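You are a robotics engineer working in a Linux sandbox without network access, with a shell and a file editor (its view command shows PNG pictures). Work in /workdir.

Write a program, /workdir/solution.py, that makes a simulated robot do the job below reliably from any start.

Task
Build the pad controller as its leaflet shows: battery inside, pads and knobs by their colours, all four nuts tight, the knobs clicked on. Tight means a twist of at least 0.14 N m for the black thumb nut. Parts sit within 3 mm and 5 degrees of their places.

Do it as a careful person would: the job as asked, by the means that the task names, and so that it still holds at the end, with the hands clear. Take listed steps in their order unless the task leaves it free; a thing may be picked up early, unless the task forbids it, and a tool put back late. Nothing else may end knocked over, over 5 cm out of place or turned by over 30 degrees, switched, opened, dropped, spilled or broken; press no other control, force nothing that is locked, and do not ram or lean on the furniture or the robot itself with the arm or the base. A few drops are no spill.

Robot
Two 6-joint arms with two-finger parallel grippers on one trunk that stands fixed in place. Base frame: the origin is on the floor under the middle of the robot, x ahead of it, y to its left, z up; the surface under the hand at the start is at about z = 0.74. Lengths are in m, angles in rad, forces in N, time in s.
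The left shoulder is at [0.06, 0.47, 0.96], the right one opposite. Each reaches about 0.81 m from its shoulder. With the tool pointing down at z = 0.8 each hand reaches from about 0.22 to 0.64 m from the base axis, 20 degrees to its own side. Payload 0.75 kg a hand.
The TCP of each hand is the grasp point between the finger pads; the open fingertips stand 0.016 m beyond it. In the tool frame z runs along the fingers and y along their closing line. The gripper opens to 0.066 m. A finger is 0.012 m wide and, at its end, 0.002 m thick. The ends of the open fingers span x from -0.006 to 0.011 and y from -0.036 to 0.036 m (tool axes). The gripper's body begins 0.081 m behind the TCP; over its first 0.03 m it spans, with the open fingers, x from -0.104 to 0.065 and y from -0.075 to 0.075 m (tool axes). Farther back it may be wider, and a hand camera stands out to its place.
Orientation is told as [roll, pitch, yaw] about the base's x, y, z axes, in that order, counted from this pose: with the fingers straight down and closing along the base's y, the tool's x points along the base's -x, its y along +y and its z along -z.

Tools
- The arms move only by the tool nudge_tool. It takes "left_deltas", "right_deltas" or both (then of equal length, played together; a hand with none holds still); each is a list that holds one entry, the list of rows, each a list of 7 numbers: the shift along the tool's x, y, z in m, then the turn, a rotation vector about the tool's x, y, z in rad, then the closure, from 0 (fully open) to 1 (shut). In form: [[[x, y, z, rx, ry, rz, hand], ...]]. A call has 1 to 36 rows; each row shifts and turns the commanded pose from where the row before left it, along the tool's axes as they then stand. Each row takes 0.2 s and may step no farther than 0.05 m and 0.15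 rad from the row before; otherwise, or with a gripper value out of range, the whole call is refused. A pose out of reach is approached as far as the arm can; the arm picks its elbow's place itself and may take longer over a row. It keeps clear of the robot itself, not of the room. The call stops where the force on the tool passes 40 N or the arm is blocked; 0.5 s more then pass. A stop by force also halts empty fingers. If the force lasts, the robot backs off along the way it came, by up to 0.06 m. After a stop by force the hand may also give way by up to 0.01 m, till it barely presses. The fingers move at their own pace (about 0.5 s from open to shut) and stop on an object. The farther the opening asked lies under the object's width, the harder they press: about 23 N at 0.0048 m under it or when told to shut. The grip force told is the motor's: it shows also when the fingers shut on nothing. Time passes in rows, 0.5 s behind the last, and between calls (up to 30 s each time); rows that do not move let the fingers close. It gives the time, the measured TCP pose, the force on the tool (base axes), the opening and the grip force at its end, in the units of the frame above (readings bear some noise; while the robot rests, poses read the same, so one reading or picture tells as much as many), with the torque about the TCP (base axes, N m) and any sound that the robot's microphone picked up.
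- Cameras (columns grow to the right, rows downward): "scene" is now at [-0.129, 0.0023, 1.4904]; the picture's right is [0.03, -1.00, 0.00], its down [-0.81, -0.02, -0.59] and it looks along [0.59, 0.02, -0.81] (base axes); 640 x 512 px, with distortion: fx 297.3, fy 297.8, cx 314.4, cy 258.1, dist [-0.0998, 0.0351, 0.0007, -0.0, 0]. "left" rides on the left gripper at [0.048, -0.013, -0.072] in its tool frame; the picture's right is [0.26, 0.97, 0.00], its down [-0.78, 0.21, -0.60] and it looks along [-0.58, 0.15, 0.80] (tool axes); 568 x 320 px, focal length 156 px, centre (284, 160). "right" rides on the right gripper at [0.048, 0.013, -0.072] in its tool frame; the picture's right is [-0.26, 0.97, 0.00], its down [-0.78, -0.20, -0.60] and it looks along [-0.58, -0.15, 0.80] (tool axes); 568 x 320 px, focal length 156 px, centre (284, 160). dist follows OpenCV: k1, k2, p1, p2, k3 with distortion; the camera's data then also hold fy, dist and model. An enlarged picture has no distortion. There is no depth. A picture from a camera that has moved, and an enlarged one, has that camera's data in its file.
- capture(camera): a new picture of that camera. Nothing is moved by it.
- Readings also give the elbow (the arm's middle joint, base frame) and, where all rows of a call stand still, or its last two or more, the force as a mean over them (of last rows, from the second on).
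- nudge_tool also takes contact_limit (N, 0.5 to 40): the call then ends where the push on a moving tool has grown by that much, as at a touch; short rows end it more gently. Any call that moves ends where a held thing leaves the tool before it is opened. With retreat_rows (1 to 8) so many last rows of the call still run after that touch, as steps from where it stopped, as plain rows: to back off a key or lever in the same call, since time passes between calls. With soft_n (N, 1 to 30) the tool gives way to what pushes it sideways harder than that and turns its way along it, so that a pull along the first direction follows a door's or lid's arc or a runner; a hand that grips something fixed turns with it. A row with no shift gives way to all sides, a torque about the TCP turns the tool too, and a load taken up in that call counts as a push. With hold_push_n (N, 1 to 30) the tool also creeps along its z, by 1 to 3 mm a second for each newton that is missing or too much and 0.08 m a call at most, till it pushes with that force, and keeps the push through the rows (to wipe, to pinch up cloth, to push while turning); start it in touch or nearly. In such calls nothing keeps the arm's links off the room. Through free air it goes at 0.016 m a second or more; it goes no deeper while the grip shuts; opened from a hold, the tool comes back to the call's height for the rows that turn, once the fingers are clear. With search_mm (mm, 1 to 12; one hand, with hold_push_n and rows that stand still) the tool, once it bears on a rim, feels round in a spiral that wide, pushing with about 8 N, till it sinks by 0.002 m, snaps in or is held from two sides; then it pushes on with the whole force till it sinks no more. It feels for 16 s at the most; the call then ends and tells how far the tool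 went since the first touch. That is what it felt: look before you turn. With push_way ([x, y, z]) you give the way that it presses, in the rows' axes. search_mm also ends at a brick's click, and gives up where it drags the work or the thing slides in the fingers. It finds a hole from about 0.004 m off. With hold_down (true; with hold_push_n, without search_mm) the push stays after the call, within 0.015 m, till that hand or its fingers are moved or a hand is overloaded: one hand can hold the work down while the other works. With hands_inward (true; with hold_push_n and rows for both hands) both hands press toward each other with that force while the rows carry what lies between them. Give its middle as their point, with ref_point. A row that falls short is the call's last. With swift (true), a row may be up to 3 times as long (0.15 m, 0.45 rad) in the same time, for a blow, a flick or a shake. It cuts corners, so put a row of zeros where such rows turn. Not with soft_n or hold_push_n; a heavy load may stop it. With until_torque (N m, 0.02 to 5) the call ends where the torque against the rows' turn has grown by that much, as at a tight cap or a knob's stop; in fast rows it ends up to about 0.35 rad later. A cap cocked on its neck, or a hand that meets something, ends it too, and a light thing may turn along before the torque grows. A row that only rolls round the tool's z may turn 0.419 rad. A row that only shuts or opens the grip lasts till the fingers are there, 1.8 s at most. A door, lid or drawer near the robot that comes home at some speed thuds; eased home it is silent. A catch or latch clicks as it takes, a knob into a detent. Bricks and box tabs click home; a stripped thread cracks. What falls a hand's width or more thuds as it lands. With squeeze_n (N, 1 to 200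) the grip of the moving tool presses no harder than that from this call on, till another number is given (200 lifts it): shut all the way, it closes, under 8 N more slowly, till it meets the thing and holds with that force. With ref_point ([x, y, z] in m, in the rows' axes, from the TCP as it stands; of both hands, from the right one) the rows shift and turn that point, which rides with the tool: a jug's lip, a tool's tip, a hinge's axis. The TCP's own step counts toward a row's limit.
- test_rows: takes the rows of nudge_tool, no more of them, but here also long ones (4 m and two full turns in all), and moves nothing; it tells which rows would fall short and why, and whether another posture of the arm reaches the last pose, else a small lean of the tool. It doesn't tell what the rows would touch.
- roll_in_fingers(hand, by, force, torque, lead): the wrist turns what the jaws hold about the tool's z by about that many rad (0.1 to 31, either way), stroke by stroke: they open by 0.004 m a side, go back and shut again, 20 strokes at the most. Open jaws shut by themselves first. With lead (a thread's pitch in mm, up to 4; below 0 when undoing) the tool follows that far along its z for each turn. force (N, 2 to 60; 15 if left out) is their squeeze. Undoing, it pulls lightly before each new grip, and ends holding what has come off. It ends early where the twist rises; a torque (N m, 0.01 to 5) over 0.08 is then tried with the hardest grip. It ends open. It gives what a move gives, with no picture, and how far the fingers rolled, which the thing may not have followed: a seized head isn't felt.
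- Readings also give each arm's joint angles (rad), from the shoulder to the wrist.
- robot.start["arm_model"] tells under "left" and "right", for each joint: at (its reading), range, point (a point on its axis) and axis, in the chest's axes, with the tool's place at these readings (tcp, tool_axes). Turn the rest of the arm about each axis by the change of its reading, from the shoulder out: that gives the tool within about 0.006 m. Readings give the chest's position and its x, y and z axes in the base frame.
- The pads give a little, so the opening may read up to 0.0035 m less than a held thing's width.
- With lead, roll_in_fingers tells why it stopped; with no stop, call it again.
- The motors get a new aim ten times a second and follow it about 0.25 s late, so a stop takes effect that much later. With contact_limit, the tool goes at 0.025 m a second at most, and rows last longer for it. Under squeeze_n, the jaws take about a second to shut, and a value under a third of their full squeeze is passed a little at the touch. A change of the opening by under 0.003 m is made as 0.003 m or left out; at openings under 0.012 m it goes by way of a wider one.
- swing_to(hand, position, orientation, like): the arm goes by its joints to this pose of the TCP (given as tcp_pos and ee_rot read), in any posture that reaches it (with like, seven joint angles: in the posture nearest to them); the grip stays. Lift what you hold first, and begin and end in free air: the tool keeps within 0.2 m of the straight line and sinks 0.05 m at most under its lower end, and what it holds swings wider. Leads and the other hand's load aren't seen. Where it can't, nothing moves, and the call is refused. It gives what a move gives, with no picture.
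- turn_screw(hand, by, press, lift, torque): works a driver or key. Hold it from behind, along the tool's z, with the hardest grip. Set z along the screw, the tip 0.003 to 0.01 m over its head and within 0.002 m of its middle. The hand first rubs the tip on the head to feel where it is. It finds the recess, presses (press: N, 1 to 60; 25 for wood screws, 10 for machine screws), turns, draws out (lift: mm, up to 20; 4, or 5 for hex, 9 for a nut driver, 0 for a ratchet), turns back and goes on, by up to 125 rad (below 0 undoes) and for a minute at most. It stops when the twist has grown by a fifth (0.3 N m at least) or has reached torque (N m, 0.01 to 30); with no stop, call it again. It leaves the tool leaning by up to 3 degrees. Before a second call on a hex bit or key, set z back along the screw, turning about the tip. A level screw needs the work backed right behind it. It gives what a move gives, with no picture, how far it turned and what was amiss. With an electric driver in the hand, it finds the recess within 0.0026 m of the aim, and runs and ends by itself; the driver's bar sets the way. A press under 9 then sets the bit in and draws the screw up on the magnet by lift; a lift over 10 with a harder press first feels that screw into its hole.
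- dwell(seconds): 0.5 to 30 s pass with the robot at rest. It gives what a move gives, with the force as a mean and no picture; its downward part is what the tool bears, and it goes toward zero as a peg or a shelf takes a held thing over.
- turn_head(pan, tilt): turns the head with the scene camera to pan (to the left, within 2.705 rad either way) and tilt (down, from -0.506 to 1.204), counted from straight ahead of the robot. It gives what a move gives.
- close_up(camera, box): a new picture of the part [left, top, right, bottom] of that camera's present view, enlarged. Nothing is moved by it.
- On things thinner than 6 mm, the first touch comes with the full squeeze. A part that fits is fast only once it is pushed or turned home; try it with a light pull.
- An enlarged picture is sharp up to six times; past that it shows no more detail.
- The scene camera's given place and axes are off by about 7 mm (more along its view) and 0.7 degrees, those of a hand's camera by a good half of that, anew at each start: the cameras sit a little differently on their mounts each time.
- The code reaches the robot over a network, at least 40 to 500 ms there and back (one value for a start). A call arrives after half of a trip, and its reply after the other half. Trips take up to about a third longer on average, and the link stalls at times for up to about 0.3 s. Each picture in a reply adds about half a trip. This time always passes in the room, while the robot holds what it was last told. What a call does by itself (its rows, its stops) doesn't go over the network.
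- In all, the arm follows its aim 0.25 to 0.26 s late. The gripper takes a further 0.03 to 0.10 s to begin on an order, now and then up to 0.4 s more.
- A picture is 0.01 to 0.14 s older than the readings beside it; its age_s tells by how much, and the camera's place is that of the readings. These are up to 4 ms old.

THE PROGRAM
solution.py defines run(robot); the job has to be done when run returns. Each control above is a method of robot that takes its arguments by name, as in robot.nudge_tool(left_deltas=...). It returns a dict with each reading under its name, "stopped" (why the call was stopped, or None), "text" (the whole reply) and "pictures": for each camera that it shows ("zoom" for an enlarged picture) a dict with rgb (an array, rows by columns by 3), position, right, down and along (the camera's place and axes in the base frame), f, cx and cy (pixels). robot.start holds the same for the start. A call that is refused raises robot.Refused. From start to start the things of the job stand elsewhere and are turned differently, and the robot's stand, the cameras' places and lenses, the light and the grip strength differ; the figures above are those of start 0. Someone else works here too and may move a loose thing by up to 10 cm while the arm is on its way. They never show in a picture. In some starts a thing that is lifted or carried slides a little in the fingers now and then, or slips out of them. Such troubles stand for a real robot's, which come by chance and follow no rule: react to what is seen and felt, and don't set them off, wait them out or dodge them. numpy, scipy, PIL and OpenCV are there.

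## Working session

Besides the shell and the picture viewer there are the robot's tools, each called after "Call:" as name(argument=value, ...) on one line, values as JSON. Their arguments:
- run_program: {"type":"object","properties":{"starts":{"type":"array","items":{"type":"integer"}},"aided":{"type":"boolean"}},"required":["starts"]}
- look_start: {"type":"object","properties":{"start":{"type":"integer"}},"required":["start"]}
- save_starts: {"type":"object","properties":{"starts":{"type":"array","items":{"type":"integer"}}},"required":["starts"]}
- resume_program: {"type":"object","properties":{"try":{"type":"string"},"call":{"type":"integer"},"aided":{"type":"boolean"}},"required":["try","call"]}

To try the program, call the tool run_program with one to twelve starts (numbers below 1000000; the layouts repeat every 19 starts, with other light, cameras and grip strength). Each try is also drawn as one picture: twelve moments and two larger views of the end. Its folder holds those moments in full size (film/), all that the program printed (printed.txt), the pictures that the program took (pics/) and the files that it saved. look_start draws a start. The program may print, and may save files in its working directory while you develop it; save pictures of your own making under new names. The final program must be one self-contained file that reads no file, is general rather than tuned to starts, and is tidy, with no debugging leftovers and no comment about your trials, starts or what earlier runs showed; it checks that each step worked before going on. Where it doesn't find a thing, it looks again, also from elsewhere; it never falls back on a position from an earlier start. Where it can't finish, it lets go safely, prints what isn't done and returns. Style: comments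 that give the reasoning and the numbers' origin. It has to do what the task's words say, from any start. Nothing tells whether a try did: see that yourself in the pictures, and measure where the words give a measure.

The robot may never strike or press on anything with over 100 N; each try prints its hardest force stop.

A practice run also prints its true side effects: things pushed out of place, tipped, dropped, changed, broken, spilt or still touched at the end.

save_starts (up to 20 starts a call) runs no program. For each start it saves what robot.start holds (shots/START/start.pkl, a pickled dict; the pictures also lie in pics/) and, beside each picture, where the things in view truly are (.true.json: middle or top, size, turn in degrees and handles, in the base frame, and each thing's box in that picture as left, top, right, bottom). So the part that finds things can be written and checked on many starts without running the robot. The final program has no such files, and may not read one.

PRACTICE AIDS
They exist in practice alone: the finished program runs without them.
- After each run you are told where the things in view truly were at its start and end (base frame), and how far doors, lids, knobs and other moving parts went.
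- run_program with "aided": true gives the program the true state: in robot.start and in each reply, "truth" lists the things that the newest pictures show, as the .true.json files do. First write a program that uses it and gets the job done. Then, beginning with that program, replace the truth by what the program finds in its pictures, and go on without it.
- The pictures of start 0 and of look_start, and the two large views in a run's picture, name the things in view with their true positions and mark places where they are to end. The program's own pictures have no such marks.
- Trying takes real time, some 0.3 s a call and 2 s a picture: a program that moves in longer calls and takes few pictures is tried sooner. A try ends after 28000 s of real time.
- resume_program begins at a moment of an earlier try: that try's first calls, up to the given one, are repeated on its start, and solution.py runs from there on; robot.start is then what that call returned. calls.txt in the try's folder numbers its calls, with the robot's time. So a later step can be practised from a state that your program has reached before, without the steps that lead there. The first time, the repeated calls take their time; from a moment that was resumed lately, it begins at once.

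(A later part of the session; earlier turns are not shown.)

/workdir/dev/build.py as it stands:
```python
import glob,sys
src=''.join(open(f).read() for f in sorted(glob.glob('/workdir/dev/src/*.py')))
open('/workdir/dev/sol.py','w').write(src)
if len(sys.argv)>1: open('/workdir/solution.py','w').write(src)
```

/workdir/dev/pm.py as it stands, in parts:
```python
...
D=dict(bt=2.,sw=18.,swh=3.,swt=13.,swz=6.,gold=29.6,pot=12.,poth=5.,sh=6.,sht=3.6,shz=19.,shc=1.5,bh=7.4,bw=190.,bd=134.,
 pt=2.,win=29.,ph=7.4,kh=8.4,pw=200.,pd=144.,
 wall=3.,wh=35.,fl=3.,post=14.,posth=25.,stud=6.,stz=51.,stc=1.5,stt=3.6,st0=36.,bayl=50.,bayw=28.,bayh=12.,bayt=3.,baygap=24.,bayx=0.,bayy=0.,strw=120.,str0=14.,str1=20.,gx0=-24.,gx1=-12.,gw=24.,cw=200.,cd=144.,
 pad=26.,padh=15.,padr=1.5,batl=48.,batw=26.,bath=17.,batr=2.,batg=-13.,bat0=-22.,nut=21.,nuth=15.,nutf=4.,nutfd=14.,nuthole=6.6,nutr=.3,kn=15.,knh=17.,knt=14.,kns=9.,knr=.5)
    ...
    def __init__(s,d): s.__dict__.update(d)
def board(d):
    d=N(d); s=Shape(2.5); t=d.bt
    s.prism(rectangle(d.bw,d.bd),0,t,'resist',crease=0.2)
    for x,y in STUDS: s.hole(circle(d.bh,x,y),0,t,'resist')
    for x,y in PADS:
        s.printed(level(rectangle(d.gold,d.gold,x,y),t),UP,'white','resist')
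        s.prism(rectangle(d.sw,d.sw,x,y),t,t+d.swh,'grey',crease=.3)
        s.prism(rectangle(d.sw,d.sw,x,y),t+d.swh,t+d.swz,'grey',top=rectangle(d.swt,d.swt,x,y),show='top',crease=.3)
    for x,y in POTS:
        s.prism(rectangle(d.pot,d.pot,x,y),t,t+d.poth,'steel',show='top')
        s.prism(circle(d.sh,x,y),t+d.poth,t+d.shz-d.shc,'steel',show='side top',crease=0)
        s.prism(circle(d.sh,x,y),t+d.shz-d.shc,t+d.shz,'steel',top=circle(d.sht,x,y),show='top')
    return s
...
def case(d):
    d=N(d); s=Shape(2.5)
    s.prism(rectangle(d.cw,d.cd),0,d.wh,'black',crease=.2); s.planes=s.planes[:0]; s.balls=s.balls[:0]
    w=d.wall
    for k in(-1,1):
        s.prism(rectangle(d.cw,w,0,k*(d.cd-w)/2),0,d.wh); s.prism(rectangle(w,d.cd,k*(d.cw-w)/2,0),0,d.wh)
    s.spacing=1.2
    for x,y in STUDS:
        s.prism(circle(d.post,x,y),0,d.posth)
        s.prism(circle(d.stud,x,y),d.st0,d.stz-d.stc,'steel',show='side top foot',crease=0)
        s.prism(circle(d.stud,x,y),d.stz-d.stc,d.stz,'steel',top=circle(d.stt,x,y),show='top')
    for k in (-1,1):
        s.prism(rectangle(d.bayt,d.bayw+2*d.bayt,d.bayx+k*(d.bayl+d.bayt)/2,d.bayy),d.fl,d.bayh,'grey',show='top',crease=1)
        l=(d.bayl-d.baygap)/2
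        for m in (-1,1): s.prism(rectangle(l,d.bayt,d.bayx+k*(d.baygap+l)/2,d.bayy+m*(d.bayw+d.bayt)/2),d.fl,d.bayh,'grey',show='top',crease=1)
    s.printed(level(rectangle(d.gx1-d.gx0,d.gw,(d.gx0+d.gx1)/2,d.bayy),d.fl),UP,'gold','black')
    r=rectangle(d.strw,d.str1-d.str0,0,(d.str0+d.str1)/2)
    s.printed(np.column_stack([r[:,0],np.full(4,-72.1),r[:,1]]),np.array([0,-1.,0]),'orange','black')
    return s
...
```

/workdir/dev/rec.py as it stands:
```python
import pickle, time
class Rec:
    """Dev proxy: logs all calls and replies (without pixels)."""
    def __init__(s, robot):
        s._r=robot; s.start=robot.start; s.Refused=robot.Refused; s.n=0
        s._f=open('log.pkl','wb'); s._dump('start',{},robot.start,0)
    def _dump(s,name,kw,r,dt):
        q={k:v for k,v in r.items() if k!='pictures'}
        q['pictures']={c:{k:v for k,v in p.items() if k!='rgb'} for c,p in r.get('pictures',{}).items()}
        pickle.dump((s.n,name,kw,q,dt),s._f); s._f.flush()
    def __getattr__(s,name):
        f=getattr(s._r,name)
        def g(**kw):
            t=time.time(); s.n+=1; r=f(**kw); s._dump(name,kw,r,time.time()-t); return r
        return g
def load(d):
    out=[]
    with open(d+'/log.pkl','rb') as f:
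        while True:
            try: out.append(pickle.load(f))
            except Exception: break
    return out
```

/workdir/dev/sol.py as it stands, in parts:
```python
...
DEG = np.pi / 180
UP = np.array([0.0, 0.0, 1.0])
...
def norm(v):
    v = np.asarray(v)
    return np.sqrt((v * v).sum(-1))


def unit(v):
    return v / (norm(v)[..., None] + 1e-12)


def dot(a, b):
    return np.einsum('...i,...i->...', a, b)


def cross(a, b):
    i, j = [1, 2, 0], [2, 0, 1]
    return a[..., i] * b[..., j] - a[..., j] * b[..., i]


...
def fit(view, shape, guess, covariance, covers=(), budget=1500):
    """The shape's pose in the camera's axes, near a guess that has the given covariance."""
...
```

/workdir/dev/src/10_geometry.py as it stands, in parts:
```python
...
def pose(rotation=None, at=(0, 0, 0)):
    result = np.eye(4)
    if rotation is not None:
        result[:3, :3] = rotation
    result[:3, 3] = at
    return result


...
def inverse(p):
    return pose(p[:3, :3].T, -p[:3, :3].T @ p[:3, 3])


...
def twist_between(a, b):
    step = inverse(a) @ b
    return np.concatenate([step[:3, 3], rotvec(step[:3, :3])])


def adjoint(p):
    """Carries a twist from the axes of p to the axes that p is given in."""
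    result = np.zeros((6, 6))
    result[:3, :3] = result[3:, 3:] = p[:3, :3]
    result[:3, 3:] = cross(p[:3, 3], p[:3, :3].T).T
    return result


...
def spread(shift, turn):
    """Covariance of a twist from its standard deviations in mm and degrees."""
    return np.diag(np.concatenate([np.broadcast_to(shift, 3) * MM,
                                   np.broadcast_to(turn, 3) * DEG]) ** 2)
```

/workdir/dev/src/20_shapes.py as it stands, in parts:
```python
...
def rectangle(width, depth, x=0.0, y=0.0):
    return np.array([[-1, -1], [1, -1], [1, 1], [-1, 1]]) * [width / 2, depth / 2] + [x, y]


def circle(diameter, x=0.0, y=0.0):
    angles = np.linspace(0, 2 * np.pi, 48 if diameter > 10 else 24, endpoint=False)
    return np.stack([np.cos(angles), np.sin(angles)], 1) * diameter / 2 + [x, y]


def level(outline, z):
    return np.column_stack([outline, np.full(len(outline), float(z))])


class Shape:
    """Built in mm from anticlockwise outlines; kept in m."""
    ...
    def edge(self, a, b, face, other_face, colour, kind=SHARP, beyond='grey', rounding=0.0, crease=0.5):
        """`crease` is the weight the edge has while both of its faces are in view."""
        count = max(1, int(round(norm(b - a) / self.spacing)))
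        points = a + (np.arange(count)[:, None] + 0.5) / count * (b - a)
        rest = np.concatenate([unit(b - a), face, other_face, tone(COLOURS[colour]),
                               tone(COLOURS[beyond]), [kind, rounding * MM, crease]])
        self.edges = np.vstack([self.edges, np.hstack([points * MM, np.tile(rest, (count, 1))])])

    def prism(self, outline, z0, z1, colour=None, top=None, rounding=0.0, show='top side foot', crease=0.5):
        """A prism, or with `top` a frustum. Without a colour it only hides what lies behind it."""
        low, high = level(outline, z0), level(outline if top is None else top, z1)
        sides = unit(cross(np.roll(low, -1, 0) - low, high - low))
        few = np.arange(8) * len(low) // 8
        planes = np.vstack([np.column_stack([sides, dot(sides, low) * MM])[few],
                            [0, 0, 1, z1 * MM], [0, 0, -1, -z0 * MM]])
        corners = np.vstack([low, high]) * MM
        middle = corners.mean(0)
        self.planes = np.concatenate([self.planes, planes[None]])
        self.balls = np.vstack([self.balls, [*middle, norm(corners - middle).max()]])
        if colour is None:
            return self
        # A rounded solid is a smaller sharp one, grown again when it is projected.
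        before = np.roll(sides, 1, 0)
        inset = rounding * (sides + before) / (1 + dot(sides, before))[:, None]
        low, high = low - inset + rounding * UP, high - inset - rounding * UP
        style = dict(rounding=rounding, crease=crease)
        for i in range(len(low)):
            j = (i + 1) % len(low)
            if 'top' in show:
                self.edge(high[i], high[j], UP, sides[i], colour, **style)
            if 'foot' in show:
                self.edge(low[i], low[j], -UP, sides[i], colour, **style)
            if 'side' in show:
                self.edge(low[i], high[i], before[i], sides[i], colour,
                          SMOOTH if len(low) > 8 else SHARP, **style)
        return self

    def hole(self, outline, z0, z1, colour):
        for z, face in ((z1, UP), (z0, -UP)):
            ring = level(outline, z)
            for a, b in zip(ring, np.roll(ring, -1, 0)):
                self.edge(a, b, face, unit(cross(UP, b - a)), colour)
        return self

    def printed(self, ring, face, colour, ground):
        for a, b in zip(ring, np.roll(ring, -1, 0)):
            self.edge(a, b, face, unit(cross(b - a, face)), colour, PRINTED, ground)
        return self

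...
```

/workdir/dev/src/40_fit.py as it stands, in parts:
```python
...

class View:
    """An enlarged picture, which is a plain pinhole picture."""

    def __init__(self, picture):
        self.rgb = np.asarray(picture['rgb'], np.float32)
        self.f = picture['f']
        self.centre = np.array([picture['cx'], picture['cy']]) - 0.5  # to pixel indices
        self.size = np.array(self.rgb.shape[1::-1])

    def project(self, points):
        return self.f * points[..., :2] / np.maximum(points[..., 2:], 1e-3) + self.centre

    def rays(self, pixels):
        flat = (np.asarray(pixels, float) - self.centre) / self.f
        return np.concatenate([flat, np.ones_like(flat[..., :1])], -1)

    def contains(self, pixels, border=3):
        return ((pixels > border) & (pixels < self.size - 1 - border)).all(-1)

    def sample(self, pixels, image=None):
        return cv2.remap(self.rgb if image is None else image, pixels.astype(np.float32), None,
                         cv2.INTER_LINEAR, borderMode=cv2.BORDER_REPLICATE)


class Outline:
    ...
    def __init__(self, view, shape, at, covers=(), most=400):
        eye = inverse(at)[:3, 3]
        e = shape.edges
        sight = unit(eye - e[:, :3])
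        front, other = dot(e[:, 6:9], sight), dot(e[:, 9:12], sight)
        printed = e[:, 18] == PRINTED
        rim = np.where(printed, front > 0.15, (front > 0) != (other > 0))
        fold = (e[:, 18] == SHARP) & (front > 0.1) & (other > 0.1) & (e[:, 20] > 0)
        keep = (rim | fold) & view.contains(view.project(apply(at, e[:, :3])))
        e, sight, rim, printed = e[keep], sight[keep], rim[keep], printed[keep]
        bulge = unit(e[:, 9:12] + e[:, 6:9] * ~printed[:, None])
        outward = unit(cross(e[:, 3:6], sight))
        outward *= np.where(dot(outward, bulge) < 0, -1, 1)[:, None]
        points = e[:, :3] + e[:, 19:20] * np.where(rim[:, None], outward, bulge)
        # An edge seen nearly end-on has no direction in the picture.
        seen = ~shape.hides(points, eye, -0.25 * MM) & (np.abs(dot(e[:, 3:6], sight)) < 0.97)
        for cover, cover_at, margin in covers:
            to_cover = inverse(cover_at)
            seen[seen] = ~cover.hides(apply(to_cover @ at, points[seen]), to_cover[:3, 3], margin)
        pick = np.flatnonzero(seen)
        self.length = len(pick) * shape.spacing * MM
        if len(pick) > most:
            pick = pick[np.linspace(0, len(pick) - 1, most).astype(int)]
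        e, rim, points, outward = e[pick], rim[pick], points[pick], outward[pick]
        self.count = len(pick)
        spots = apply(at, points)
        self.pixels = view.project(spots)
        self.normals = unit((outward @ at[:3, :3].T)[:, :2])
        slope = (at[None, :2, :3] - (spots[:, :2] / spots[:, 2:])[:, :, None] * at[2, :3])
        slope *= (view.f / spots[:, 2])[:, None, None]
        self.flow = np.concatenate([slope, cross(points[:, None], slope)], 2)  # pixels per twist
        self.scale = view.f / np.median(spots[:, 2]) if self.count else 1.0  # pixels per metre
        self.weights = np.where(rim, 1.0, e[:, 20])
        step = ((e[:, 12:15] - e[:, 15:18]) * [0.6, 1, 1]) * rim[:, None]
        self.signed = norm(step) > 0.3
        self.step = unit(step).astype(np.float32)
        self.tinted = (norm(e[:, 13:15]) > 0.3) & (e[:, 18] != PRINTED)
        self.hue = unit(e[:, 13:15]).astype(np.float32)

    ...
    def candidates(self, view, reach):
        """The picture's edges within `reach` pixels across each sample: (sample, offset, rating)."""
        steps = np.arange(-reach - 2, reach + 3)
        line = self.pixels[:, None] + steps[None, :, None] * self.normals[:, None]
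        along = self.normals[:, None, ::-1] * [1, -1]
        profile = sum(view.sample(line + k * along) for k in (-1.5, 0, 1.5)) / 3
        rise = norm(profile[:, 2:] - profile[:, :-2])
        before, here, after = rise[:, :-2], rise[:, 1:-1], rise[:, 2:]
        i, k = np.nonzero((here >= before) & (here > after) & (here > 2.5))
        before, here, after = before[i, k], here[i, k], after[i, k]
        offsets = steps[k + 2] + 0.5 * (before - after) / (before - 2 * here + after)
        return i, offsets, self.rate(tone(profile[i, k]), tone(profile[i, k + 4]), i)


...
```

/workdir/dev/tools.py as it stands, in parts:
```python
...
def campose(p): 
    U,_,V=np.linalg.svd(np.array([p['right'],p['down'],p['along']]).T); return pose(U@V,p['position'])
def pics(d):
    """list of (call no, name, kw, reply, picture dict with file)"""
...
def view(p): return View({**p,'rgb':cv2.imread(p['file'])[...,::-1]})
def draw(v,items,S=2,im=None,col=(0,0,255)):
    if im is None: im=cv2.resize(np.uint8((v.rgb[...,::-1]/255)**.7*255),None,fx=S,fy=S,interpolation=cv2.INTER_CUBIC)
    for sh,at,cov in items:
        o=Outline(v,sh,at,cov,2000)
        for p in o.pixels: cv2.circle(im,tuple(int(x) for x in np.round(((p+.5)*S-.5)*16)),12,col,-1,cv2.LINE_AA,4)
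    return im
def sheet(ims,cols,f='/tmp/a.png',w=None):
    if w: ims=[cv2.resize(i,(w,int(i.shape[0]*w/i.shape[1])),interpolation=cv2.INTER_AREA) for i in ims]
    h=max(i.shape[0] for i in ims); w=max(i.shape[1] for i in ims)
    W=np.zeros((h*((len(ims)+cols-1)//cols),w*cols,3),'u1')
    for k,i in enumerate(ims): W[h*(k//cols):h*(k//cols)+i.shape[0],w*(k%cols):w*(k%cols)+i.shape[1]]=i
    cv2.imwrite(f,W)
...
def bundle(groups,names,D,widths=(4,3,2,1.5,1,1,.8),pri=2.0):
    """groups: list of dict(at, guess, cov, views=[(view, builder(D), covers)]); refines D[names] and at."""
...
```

View /tmp/a.png

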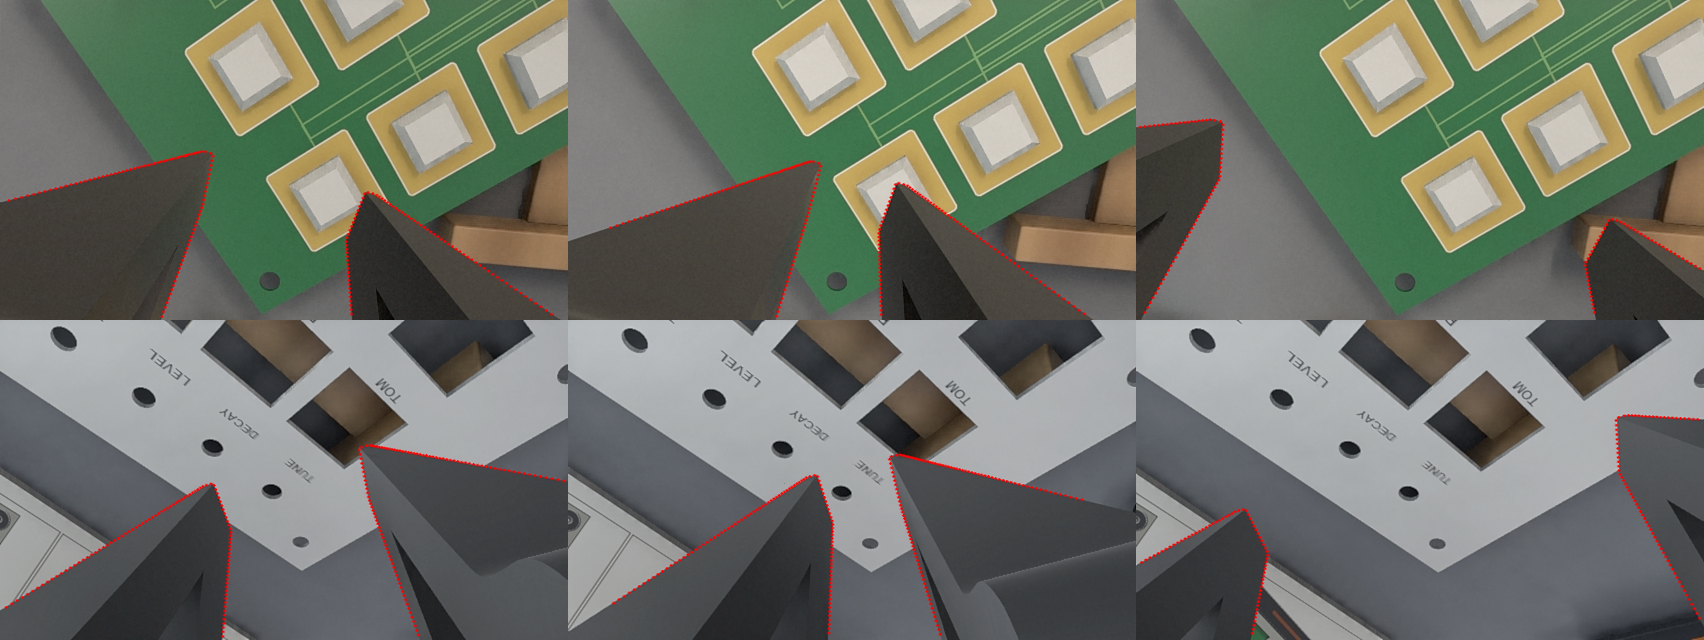

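```bash
cd /workdir; cat >> dev/pm.py <<'E'
D.update(fx0=-3.95,fy0=-.08,fy1=1.66,fbx0=-18.49,fbx1=13.85,fby0=3.91,fby1=19.54)
def fingercover(gap):
    s=Shape(1)
    for k in(-1,1):
        def r(x0,x1,y0,y1): return rectangle(x1-x0,y1-y0,(x0+x1)/2,k*(gap/2+(y0+y1)/2))
        s.prism(r(-31,21,6,36),-59,16,top=r(-4,6,0,1.7))
    return s
E
cat > /tmp/t.py <<'E'
import sys; sys.path.insert(0,'/workdir/dev')
from tools import *
import pm,pickle
S={k:getattr(pm,k)(pm.D) for k in('case','board','plate')}
SF=pickle.load(open('/tmp/scene_fits.pkl','rb')); MO=pickle.load(open('/tmp/mounts.pkl','rb'))
out={}
for (s,h),(m0,m1) in MO.items():
    P=pics(f'runs/006_start{s}')
    p,at,W=SF[s,'plate']; C=campose(p); E=W@inverse(C@at); C=E@C
    Q=[x for x in P if x[2]['camera']==h and x[2]['box'][0]==94]
    res=[]
    for j,(n,name,kw,r,p) in enumerate(Q):
        k='case' if j>=9 else 'board' if h=='left' else 'plate'
        Wo=C@SF[s,k][1] if k!='case' else SF[s,k][2]
        T=campose(p)@m0
        guess=m1@pose(at=(-.004,0,0))@inverse(T)@Wo
        A=adjoint(inverse(Wo)@T); cov=A@spread(4,2.5)@A.T
        cv=[(pm.fingercover(66),m1,1e-3)]
        v=view(p); F=fit(v,S[k],guess,cov,cv,budget=20000)
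        F2=fit(v,S[k],F.at,cov*.1,cv,budget=3000)
        if F2.support>F.support: F=F2
        res.append((k,p,r,T,F.at,Wo,F.support))
        if s in (19,20):
            Tt=Wo@inverse(F.at)@m1@pose(at=(-.004,0,0))
            print(s,h,k,round(F.support,2),'q',np.array(r[h+'_joint angles'])[[0,1,3,4,5,6]],'dp',np.round((Tt-T)[:3,3]*1e3,1),'tool rot',np.round(twist_between(T,Tt)[3:]/DEG,1))
    out[s,h]=res
pickle.dump(out,open('/tmp/hand_fits.pkl','wb'))
print(np.histogram([x[6] for r in out.values() for x in r if x[0]!='case'],np.arange(0,1.01,.1))[0])
E
python3 /tmp/t.py
```

```text
19 left board 0.89 q [ 0.28  0.55  1.36  0.25  1.23 -0.32] dp [-0.3 -1.   2.8] tool rot [ 2.4 -1.6 -3.6]
19 left board 0.86 q [ 0.56  0.47  1.52 -0.24  1.09  1.34] dp [-3.   0.8 -1.2] tool rot [ 1.   2.3 -4. ]
19 left board 0.85 q [ 0.46  0.52  1.51 -0.11  1.16  2.01] dp [-3.8  0.7 -0.5] tool rot [-0.5  2.7 -3.8]
19 left board 0.88 q [ 0.58  0.52  1.46 -0.29  1.21  0.96] dp [-3.9 -0.1 -1.9] tool rot [ 1.8  2.  -3.7]
19 left board 0.88 q [ 0.46  0.81  1.04 -0.11  1.6   2.12] dp [-3.7  0.6 -0.9] tool rot [-1.1  3.2 -2.6]
19 left board 0.85 q [ 0.68  0.53  1.57 -0.49  1.14  1.82] dp [-5.   2.3 -2.8] tool rot [-0.3  2.9 -3.9]
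19 left board 0.93 q [0.34 0.94 0.74 0.16 1.73 0.14] dp [-1.1 -1.1  1.5] tool rot [ 3.3 -0.2 -2.2]
19 left board 0.84 q [0.32 0.53 1.43 0.14 1.18 0.29] dp [-1.3 -0.7  1.4] tool rot [ 2.9  0.1 -3.8]
19 left board 0.95 q [ 0.71  0.67  1.29 -0.24  1.4  -1.03] dp [-5.8 -1.9 -2.1] tool rot [ 1.2 -2.6 -3.3]
19 left case 0.73 q [0.72 0.88 0.9  0.05 0.91 0.42] dp [1.9 1.7 7.3] tool rot [ 1.3  0.7 -4.3]
19 left case 0.73 q [0.67 0.86 1.   0.21 1.03 2.47] dp [-0.8  2.6  6.7] tool rot [ 0.2  2.1 -2.9]
19 left case 0.67 q [0.67 0.84 1.04 0.28 1.02 2.7 ] dp [-2.1  3.4  5.9] tool rot [ 0.4  2.7 -2.5]
19 right plate 1.0 q [ 0.43  0.56  1.44  0.01  0.94 -1.4 ] dp [-1.1  1.8 -0. ] tool rot [ 1.  -0.5 -0.5]
19 right plate 1.0 q [ 0.55  0.71  1.15 -0.21  1.28 -1.54] dp [-2.2  2.1 -1.4] tool rot [ 1.  -0.5 -0.7]
19 right plate 1.0 q [ 0.54  0.83  0.94 -0.32  1.54  2.71] dp [-1.6 -0.  -1.6] tool rot [ 0.1  1.  -0.8]
19 right plate 0.98 q [ 0.27  0.59  1.46  0.39  0.93 -1.34] dp [0.3 0.6 1. ] tool rot [ 1.1 -0.6 -0.6]
19 right plate 1.0 q [ 0.41  0.66  1.22 -0.15  1.27  2.13] dp [-0.2 -0.4 -0.7] tool rot [-0.5  0.8 -0.7]
19 right plate 1.0 q [ 0.4   0.81  0.95 -0.07  1.52  2.59] dp [-1.1 -0.4 -1. ] tool rot [-0.   1.  -0.8]
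19 right plate 0.97 q [ 0.37  0.66  1.35  0.16  0.99 -1.07] dp [-0.   1.6  0.3] tool rot [ 0.9 -0.8 -0.5]
19 right plate 0.99 q [ 0.39  0.58  1.45 -0.18  0.98  2.61] dp [-1.  -0.8 -0.1] tool rot [-0.1  1.  -0.5]
19 right plate 0.97 q [0.16 0.5  1.65 0.38 0.81 1.77] dp [ 1.  -2.6  0.1] tool rot [-0.9  0.6 -0.4]
19 right case 0.72 q [ 0.74  0.95  0.76  0.12  1.01 -0.44] dp [-1.8  1.5  4.5] tool rot [ 0.4 -0.3 -0.7]
19 right case 0.67 q [0.67 0.95 0.79 0.11 1.17 2.25] dp [ 0.6 -1.9  2.6] tool rot [0.8 0.6 0.3]
19 right case 0.72 q [ 0.78  1.05  0.53 -0.12  1.34  1.61] dp [-0.4  4.7  4.1] tool rot [ 1.2 -0.1 -0.4]
20 left board 0.88 q [ 0.66  0.34  1.69 -0.25  1.01  0.73] dp [1.9 6.5 1.5] tool rot [-0.   2.1 -0.5]
20 left board 0.89 q [ 0.81  0.53  1.55 -0.3   1.21 -1.09] dp [-0.4  5.3  2.1] tool rot [ 2.3 -0.8 -0.1]
20 left board 0.92 q [ 0.4   0.25  2.    0.47  0.73 -1.52] dp [0.7 0.7 3.6] tool rot [ 1.7 -1.1 -0.8]
20 left board 0.91 q [ 0.48  0.34  1.71 -0.01  1.01  0.59] dp [1.3 4.6 1.6] tool rot [ 0.2  2.2 -0.4]
20 left board 0.87 q [0.47 0.61 1.38 0.   1.3  0.56] dp [1.2 3.7 2.9] tool rot [0.4 2.3 0. ]
20 left board 0.86 q [ 0.49  0.58  1.43 -0.03  1.26  0.87] dp [1.2 4.5 2.4] tool rot [-0.2  2.4 -0. ]
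20 left board 0.88 q [ 0.62  0.3   1.93 -0.33  0.84  2.04] dp [0.6 8.7 1.5] tool rot [-2.2  0.7 -0.6]
20 left board 0.91 q [0.43 1.03 0.61 0.09 1.93 0.61] dp [2.2 4.5 4.2] tool rot [0.4 2.5 1. ]
20 left board 0.87 q [ 0.57  0.47  1.62 -0.1   1.    0.78] dp [1.3 5.2 1.7] tool rot [-0.1  2.2 -0.4]
20 left case 0.7 q [0.67 1.02 0.67 0.18 1.1  2.39] dp [-2.   4.3  3.5] tool rot [-0.1 -2.4  1.6]
20 left case 0.73 q [0.75 0.94 0.85 0.01 0.95 2.71] dp [-0.4  4.2  2.8] tool rot [-0.3 -3.6  1.1]
20 left case 0.7 q [0.69 1.05 0.63 0.13 1.1  2.66] dp [-3.1  6.8  1.1] tool rot [ 0.6 -1.   1.5]
20 right plate 0.96 q [ 0.38  0.66  1.21  0.04  1.14 -1.48] dp [ 0.2 -1.1 -0.2] tool rot [-1.5 -0.8  2.9]
20 right plate 0.98 q [ 0.48  0.7   1.22 -0.31  1.26  2.54] dp [-0.9 -4.3 -0.8] tool rot [ 1.6 -0.4  2.7]
20 right plate 0.98 q [ 0.32  0.54  1.47 -0.07  0.97  2.53] dp [-0.7 -3.2 -1. ] tool rot [ 1.4 -0.5  3. ]
20 right plate 0.94 q [ 0.32  0.57  1.46  0.21  0.87 -1.16] dp [ 0.9 -0.7 -0. ] tool rot [-1.5 -0.2  3.2]
20 right plate 0.98 q [0.29 0.53 1.56 0.02 0.84 1.96] dp [-0.1 -3.4 -0.8] tool rot [1.3 0.4 3.2]
20 right plate 0.9 q [ 0.42  0.53  1.64 -0.22  0.51 -0.08] dp [ 2.  -4.  -1.6] tool rot [-0.6  1.3  3.4]
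20 right plate 0.97 q [0.18 0.57 1.46 0.24 0.99 1.89] dp [ 0.4 -2.2  0.2] tool rot [1.3 0.4 3. ]
20 right plate 0.96 q [ 0.41  0.72  1.09 -0.01  1.26 -1.13] dp [ 0.5 -0.8 -0.2] tool rot [-1.7 -0.4  2.7]
20 right plate 0.98 q [0.26 0.56 1.48 0.06 0.93 1.7 ] dp [ 0.3 -3.3 -0.7] tool rot [1.2 0.9 3.1]
20 right case 0.71 q [ 0.77  0.89  0.83 -0.15  0.97 -0.05] dp [ 1.3 -4.8  0.6] tool rot [-0.7  1.2  3. ]
20 right case 0.69 q [0.64 0.83 1.01 0.09 1.03 2.62] dp [ 2.9 -3.8  4. ] tool rot [ 3.1 -2.3  3.4]
20 right case 0.68 q [0.53 0.81 1.15 0.36 0.88 1.96] dp [-1.3 -2.6  5.6] tool rot [ 0.3 -2.   2.1]
[  0   0   0   0   0   0   0   1  55 106]
```

```bash
cd /workdir; cat > /tmp/t.py <<'E'
import sys; sys.path.insert(0,'/workdir/dev')
from tools import *
import pm,pickle
D=pm.D
SF=pickle.load(open('/tmp/scene_fits.pkl','rb')); MO=pickle.load(open('/tmp/mounts.pkl','rb')); HF=pickle.load(open('/tmp/hand_fits.pkl','rb'))
def groups(k,step):
    G=[]
    for key,res in HF.items():
        for x in res:
            if x[0]==k: G.append(dict(at=x[4],guess=x[4],cov=spread(5,3),views=[(x[1],getattr(pm,k),[(pm.fingercover(66),MO[key][1],1e-3)])]))
    G=G[::step]
    for (s,kk),(p,at,W) in SF.items():
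        if kk==k and (s,k)!=(30,'case'): G.append(dict(at=at,guess=at,cov=spread(5,3),views=[(p,getattr(pm,k),())]))
    for g in G: g['views']=[(view(a),b,c) for a,b,c in g['views']]
    return G
bundle(groups('plate',3),'pt win ph kh pw pd'.split(),D,(1.5,1,.8,.8))
bundle(groups('board',2),'bt sw swh swt swz gold pot poth sh sht shz shc bh bw bd'.split(),D,(2,1.5,1,1,.8,.8))
D.update(wh=33.,gw=28,bayh=13)
G=groups('case',2)
bundle(G,'wh fl stud stc stt st0 bayl bayw bayh bayt baygap bayx bayy strw str0 str1 gx1 gx0 gw cw cd'.split(),D,(3,3,2,2,1.5,1,1,.8,.8))
ims=[draw(g['views'][0][0],[(pm.case(D),g['at'],g['views'][0][2])]) for g in (G[0],G[7],G[12],G[-1])]
sheet([i[:640] if i.shape[0]<700 else i[200:840,:1136] for i in ims],2,w=900)
E
time python3 /tmp/t.py
```

```text
{'pt': (0.07, 0.02), 'win': (28.7, 0.01), 'ph': (6.66, 0.02), 'kh': (7.63, 0.02), 'pw': (200.44, 0.03), 'pd': (144.52, 0.03)}
{'bt': (1.45, 0.05), 'sw': (17.51, 0.01), 'swh': (2.48, 0.03), 'swt': (13.25, 0.03), 'swz': (5.82, 0.03), 'gold': (29.81, 0.01), 'pot': (12.44, 0.02), 'poth': (6.08, 0.03), 'sh': (5.23, 0.02), 'sht': (5.25, 0.02), 'shz': (18.5, 0.03), 'shc': (-0.18, 0.04), 'bh': (6.76, 0.03), 'bw': (189.99, 0.03), 'bd': (133.97, 0.02)}
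{'wh': (35.98, 0.04), 'fl': (8.3, 0.06), 'stud': (5.21, 0.02), 'stc': (-0.37, 0.04), 'stt': (5.3, 0.04), 'st0': (37.6, 0.04), 'bayl': (50.45, 0.02), 'bayw': (28.0, 2.0), 'bayh': (17.08, 0.03), 'bayt': (3.0, 2.0), 'baygap': (24.03, 0.07), 'bayx': (-0.08, 0.02), 'bayy': (0.0, 2.0), 'strw': (119.36, 0.14), 'str0': (18.22, 0.05), 'str1': (24.47, 0.05), 'gx1': (-11.2, 0.02), 'gx0': (-23.14, 0.03), 'gw': (24.35, 0.06), 'cw': (197.38, 0.04), 'cd': (140.49, 0.04)}
real	0m44.442s
user	0m43.510s
sys	0m0.321s
```

View /tmp/a.png

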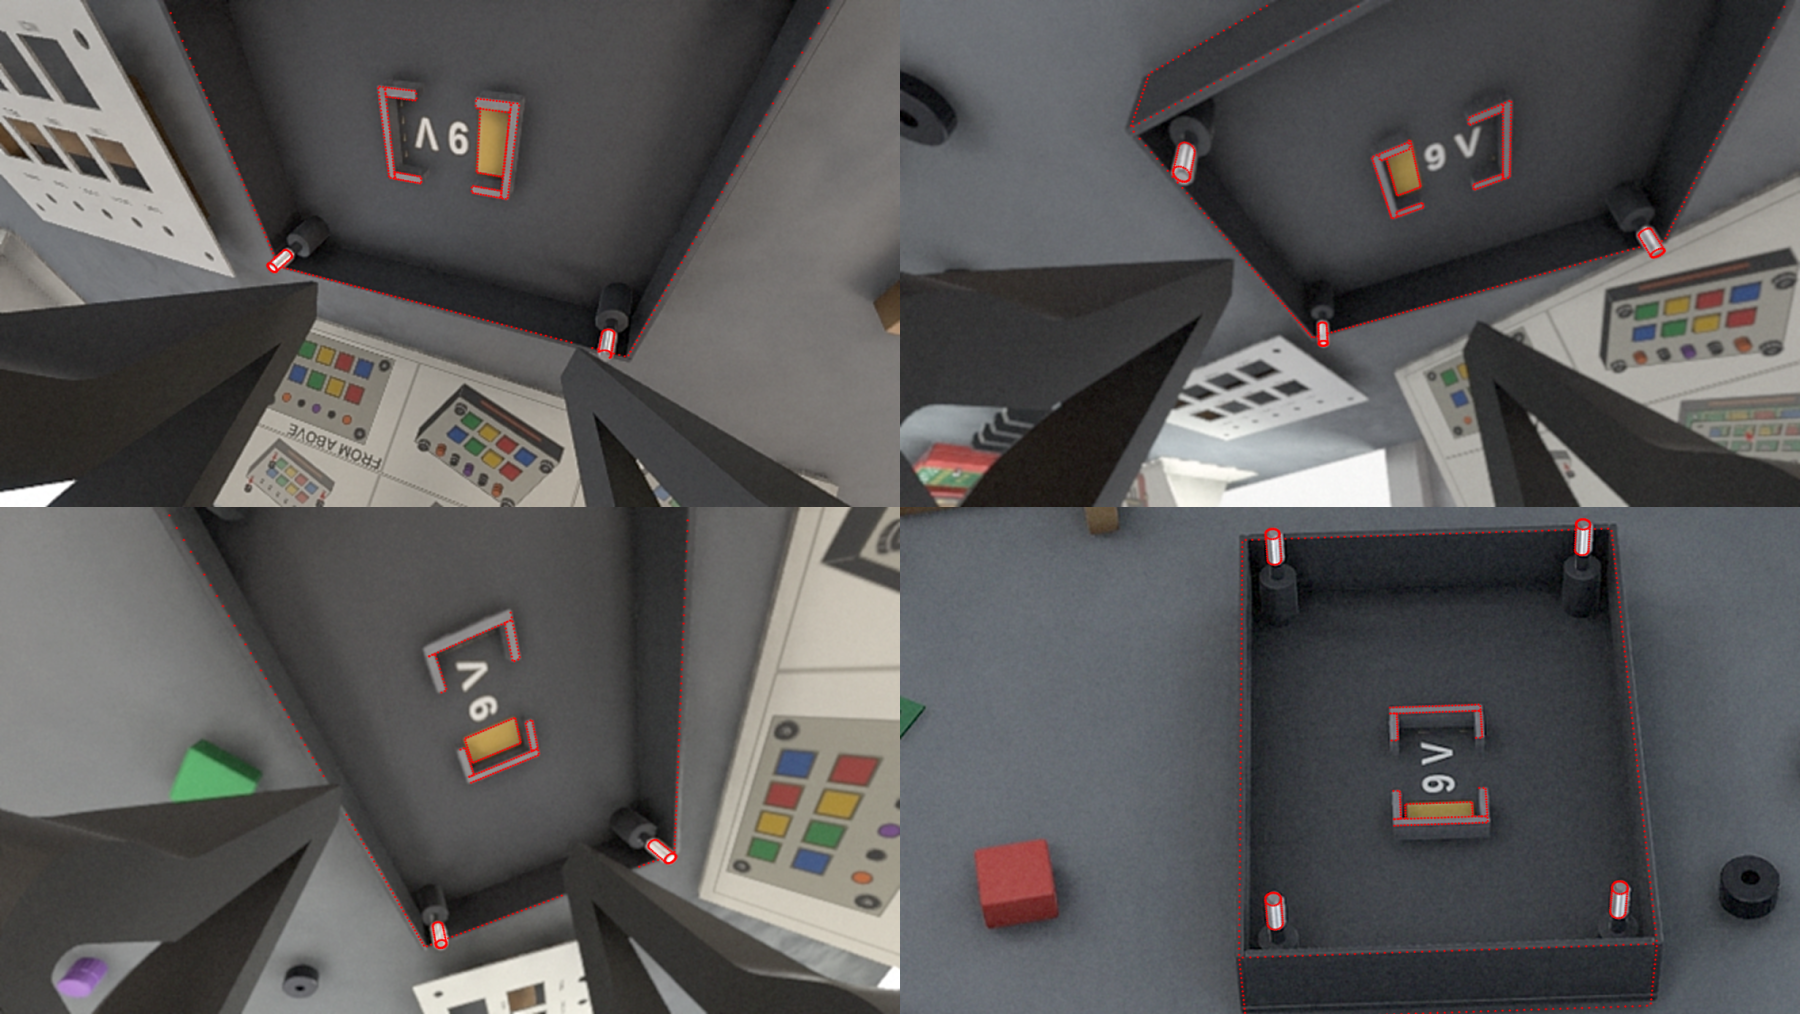

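```bash
cd /workdir; python3 - <<'E'
import re
f='dev/src/20_shapes.py'; s=open(f).read()
s=s.replace("""def prism(self, outline, z0, z1, colour=None, top=None, rounding=0.0, show='top side foot', crease=0.5):""","""def prism(self, outline, z0, z1, colour=None, top=None, rounding=0.0, show='top side foot', **style):""")
s=s.replace("style = dict(rounding=rounding, crease=crease)","style['rounding'] = rounding")
s=s.replace("""    def hole(self, outline, z0, z1, colour):
        for z, face in ((z1, UP), (z0, -UP)):
            ring = level(outline, z)
            for a, b in zip(ring, np.roll(ring, -1, 0)):
                self.edge(a, b, face, unit(cross(UP, b - a)), colour)
        return self
""","""    def brink(self, outline, z, face, colour, hole=False, **style):
        \"\"\"The edge where a level face ends at an upright wall, without any solid.\"\"\"
        ring = level(outline[::-1] if hole else outline, z)
        for a, b in zip(ring, np.roll(ring, -1, 0)):
            self.edge(a, b, face, unit(cross(b - a, UP)), colour, **style)
        return self
""")
open(f,'w').write(s)
f='dev/src/40_fit.py'; s=open(f).read()
s=s.replace("""        e, sight, rim, printed = e[keep], sight[keep], rim[keep], printed[keep]
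        bulge = unit(e[:, 9:12] + e[:, 6:9] * ~printed[:, None])
        outward = unit(cross(e[:, 3:6], sight))
        outward *= np.where(dot(outward, bulge) < 0, -1, 1)[:, None]
""","""        e, sight, rim, printed, front = e[keep], sight[keep], rim[keep], printed[keep], front[keep]
        bulge = unit(e[:, 9:12] + e[:, 6:9] * ~printed[:, None])
        outward = unit(cross(e[:, 3:6], sight))
        outward *= np.sign(dot(outward, np.where(rim[:, None], bulge, e[:, 9:12] - e[:, 6:9])))[:, None]
        # The light comes from above: a level face is brighter than a wall, the more so on black plastic.
        step = (e[:, 12:15] - e[:, 15:18]) * rim[:, None]
        step[:, 0] += (e[:, 8] > 0.9) * (front > 0) * ~printed * np.where(rim & (e[:, 12] > 3.7), 0.1, 0.6)
        step[:, 0] *= 0.6
""")
s=s.replace("e, rim, points, outward = e[pick], rim[pick], points[pick], outward[pick]","e, rim, points, outward, step = e[pick], rim[pick], points[pick], outward[pick], step[pick]")
s=s.replace("        step = ((e[:, 12:15] - e[:, 15:18]) * [0.6, 1, 1]) * rim[:, None]\n","")
s=s.replace("""        rise = norm(profile[:, 2:] - profile[:, :-2])
""","""        light = (profile + 10) ** GAMMA
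        rise = norm(light[:, 2:] - light[:, :-2])
""").replace("(here > 2.5))","(here > 0.025 * GAMMA * norm(light[:, 2:-2])))").replace("class View:","GAMMA = 1.0\nclass View:")
open(f,'w').write(s)
f='dev/pm.py'; s=open(f).read()
s=s.replace("def board(d):","""def hole(s,o,z0,z1,c,**k): s.brink(o,z1,UP,c,True,**k); s.brink(o,z0,-UP,c,True,**k)
Shape.hole=hole
def board(d):""")
s=s.replace("s.prism(rectangle(d.cw,d.cd),0,d.wh,'black',crease=.2)","s.prism(rectangle(d.cw,d.cd),0,d.wh,'black',crease=.8,rounding=d.cr); s.brink(rectangle(d.cw-2*d.wall,d.cd-2*d.wall),d.wh-d.cr*.3,UP,'black',True,beyond='black',crease=1)")
s=s.replace("'grey',show='top',crease=1)","'grey',show='top',crease=1,beyond='black')").replace("s.prism(circle(d.post,x,y),0,d.posth)","s.prism(circle(d.post,x,y),0,d.posth,'black',show='top',beyond='black')")
s=s.replace("'steel',show='side top foot',crease=0)","'white',show='side top foot',crease=0)").replace("'steel',top=circle(d.stt,x,y),show='top')","'white',top=circle(d.stt,x,y),show='top',crease=0)").replace("top=circle(d.sht,x,y),show='top')","top=circle(d.sht,x,y),show='top',crease=0)")
s=s.replace("t,t+d.swh,'grey',crease=.3)","t,t+d.swh,'white',crease=0,beyond='gold')").replace("t+d.swz,'grey',top=rectangle(d.swt,d.swt,x,y),show='top',crease=.3)","t+d.swz,'white',top=rectangle(d.swt,d.swt,x,y),show='top',crease=.3,beyond='gold')").replace("'steel',show='top')","'steel',show='top',beyond='resist')")
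s+="\nD.update(cr=.5,wh=32.,gx1=-11.2,gx0=-23.,gw=24.3,bayl=50.4,bayw=28.1,bayt=3.05,bayh=12.,poth=6.,sw=17.5,swh=2.5,swt=13.2,gold=29.7,st0=35.)\n"
open(f,'w').write(s)
E
python3 dev/build.py; cat > /tmp/t2.py <<'E'
exec(open('/tmp/t.py').read().split("bundle(groups")[0])
import sol
for g in (1.,2.2):
    sol.GAMMA=g
    bundle(groups('plate',4),'win ph kh pw pd'.split(),D,(1.5,1,.8,.8))
    bundle(groups('board',3),'sw swh swt swz gold pot poth sh shz bh bw bd'.split(),D,(1.5,1,.8,.8))
G=groups('case',2)
bundle(G,'wh fl stud st0 bayl bayw bayh bayt baygap strw str0 str1 gx1 gx0 gw wall post posth stz'.split(),D,(3,3,3,2,2,2,1.5,1,1,.8,.8))
ims=[draw(g['views'][0][0],[(pm.case(D),g['at'],g['views'][0][2])]) for g in (G[0],G[7],G[-3],G[-1])]
sheet([i[:640] if i.shape[0]<700 else i[250:890,:1136] for i in ims],2,w=900)
E
time python3 /tmp/t2.py
```

```text
{'win': (29.05, 0.01), 'ph': (7.12, 0.02), 'kh': (8.06, 0.02), 'pw': (199.85, 0.03), 'pd': (143.96, 0.03)}
{'sw': (17.42, 0.02), 'swh': (2.49, 0.04), 'swt': (13.25, 0.03), 'swz': (5.76, 0.03), 'gold': (29.78, 0.01), 'pot': (12.4, 0.03), 'poth': (6.05, 0.03), 'sh': (5.41, 0.02), 'shz': (19.79, 0.03), 'bh': (6.84, 0.04), 'bw': (189.95, 0.04), 'bd': (133.85, 0.03)}
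{'win': (29.36, 0.01), 'ph': (7.46, 0.02), 'kh': (8.46, 0.02), 'pw': (199.59, 0.03), 'pd': (143.68, 0.03)}
{'sw': (17.4, 0.02), 'swh': (2.0, 0.04), 'swt': (13.13, 0.03), 'swz': (5.73, 0.03), 'gold': (29.62, 0.01), 'pot': (12.14, 0.03), 'poth': (6.11, 0.03), 'sh': (5.43, 0.02), 'shz': (19.57, 0.03), 'bh': (6.95, 0.04), 'bw': (190.04, 0.04), 'bd': (133.91, 0.03)}
{'wh': (33.45, 0.03), 'fl': (4.08, 0.05), 'stud': (5.51, 0.02), 'st0': (33.8, 0.05), 'bayl': (50.65, 0.02), 'bayw': (28.64, 0.03), 'bayh': (12.77, 0.03), 'bayt': (2.81, 0.01), 'baygap': (24.18, 0.07), 'strw': (120.02, 0.14), 'str0': (13.54, 0.04), 'str1': (19.4, 0.04), 'gx1': (-11.31, 0.02), 'gx0': (-22.94, 0.02), 'gw': (24.05, 0.05), 'wall': (2.69, 0.01), 'post': (13.7, 0.02), 'posth': (24.68, 0.04), 'stz': (47.86, 0.04)}
real	0m46.870s
user	0m46.389s
sys	0m0.163s
```

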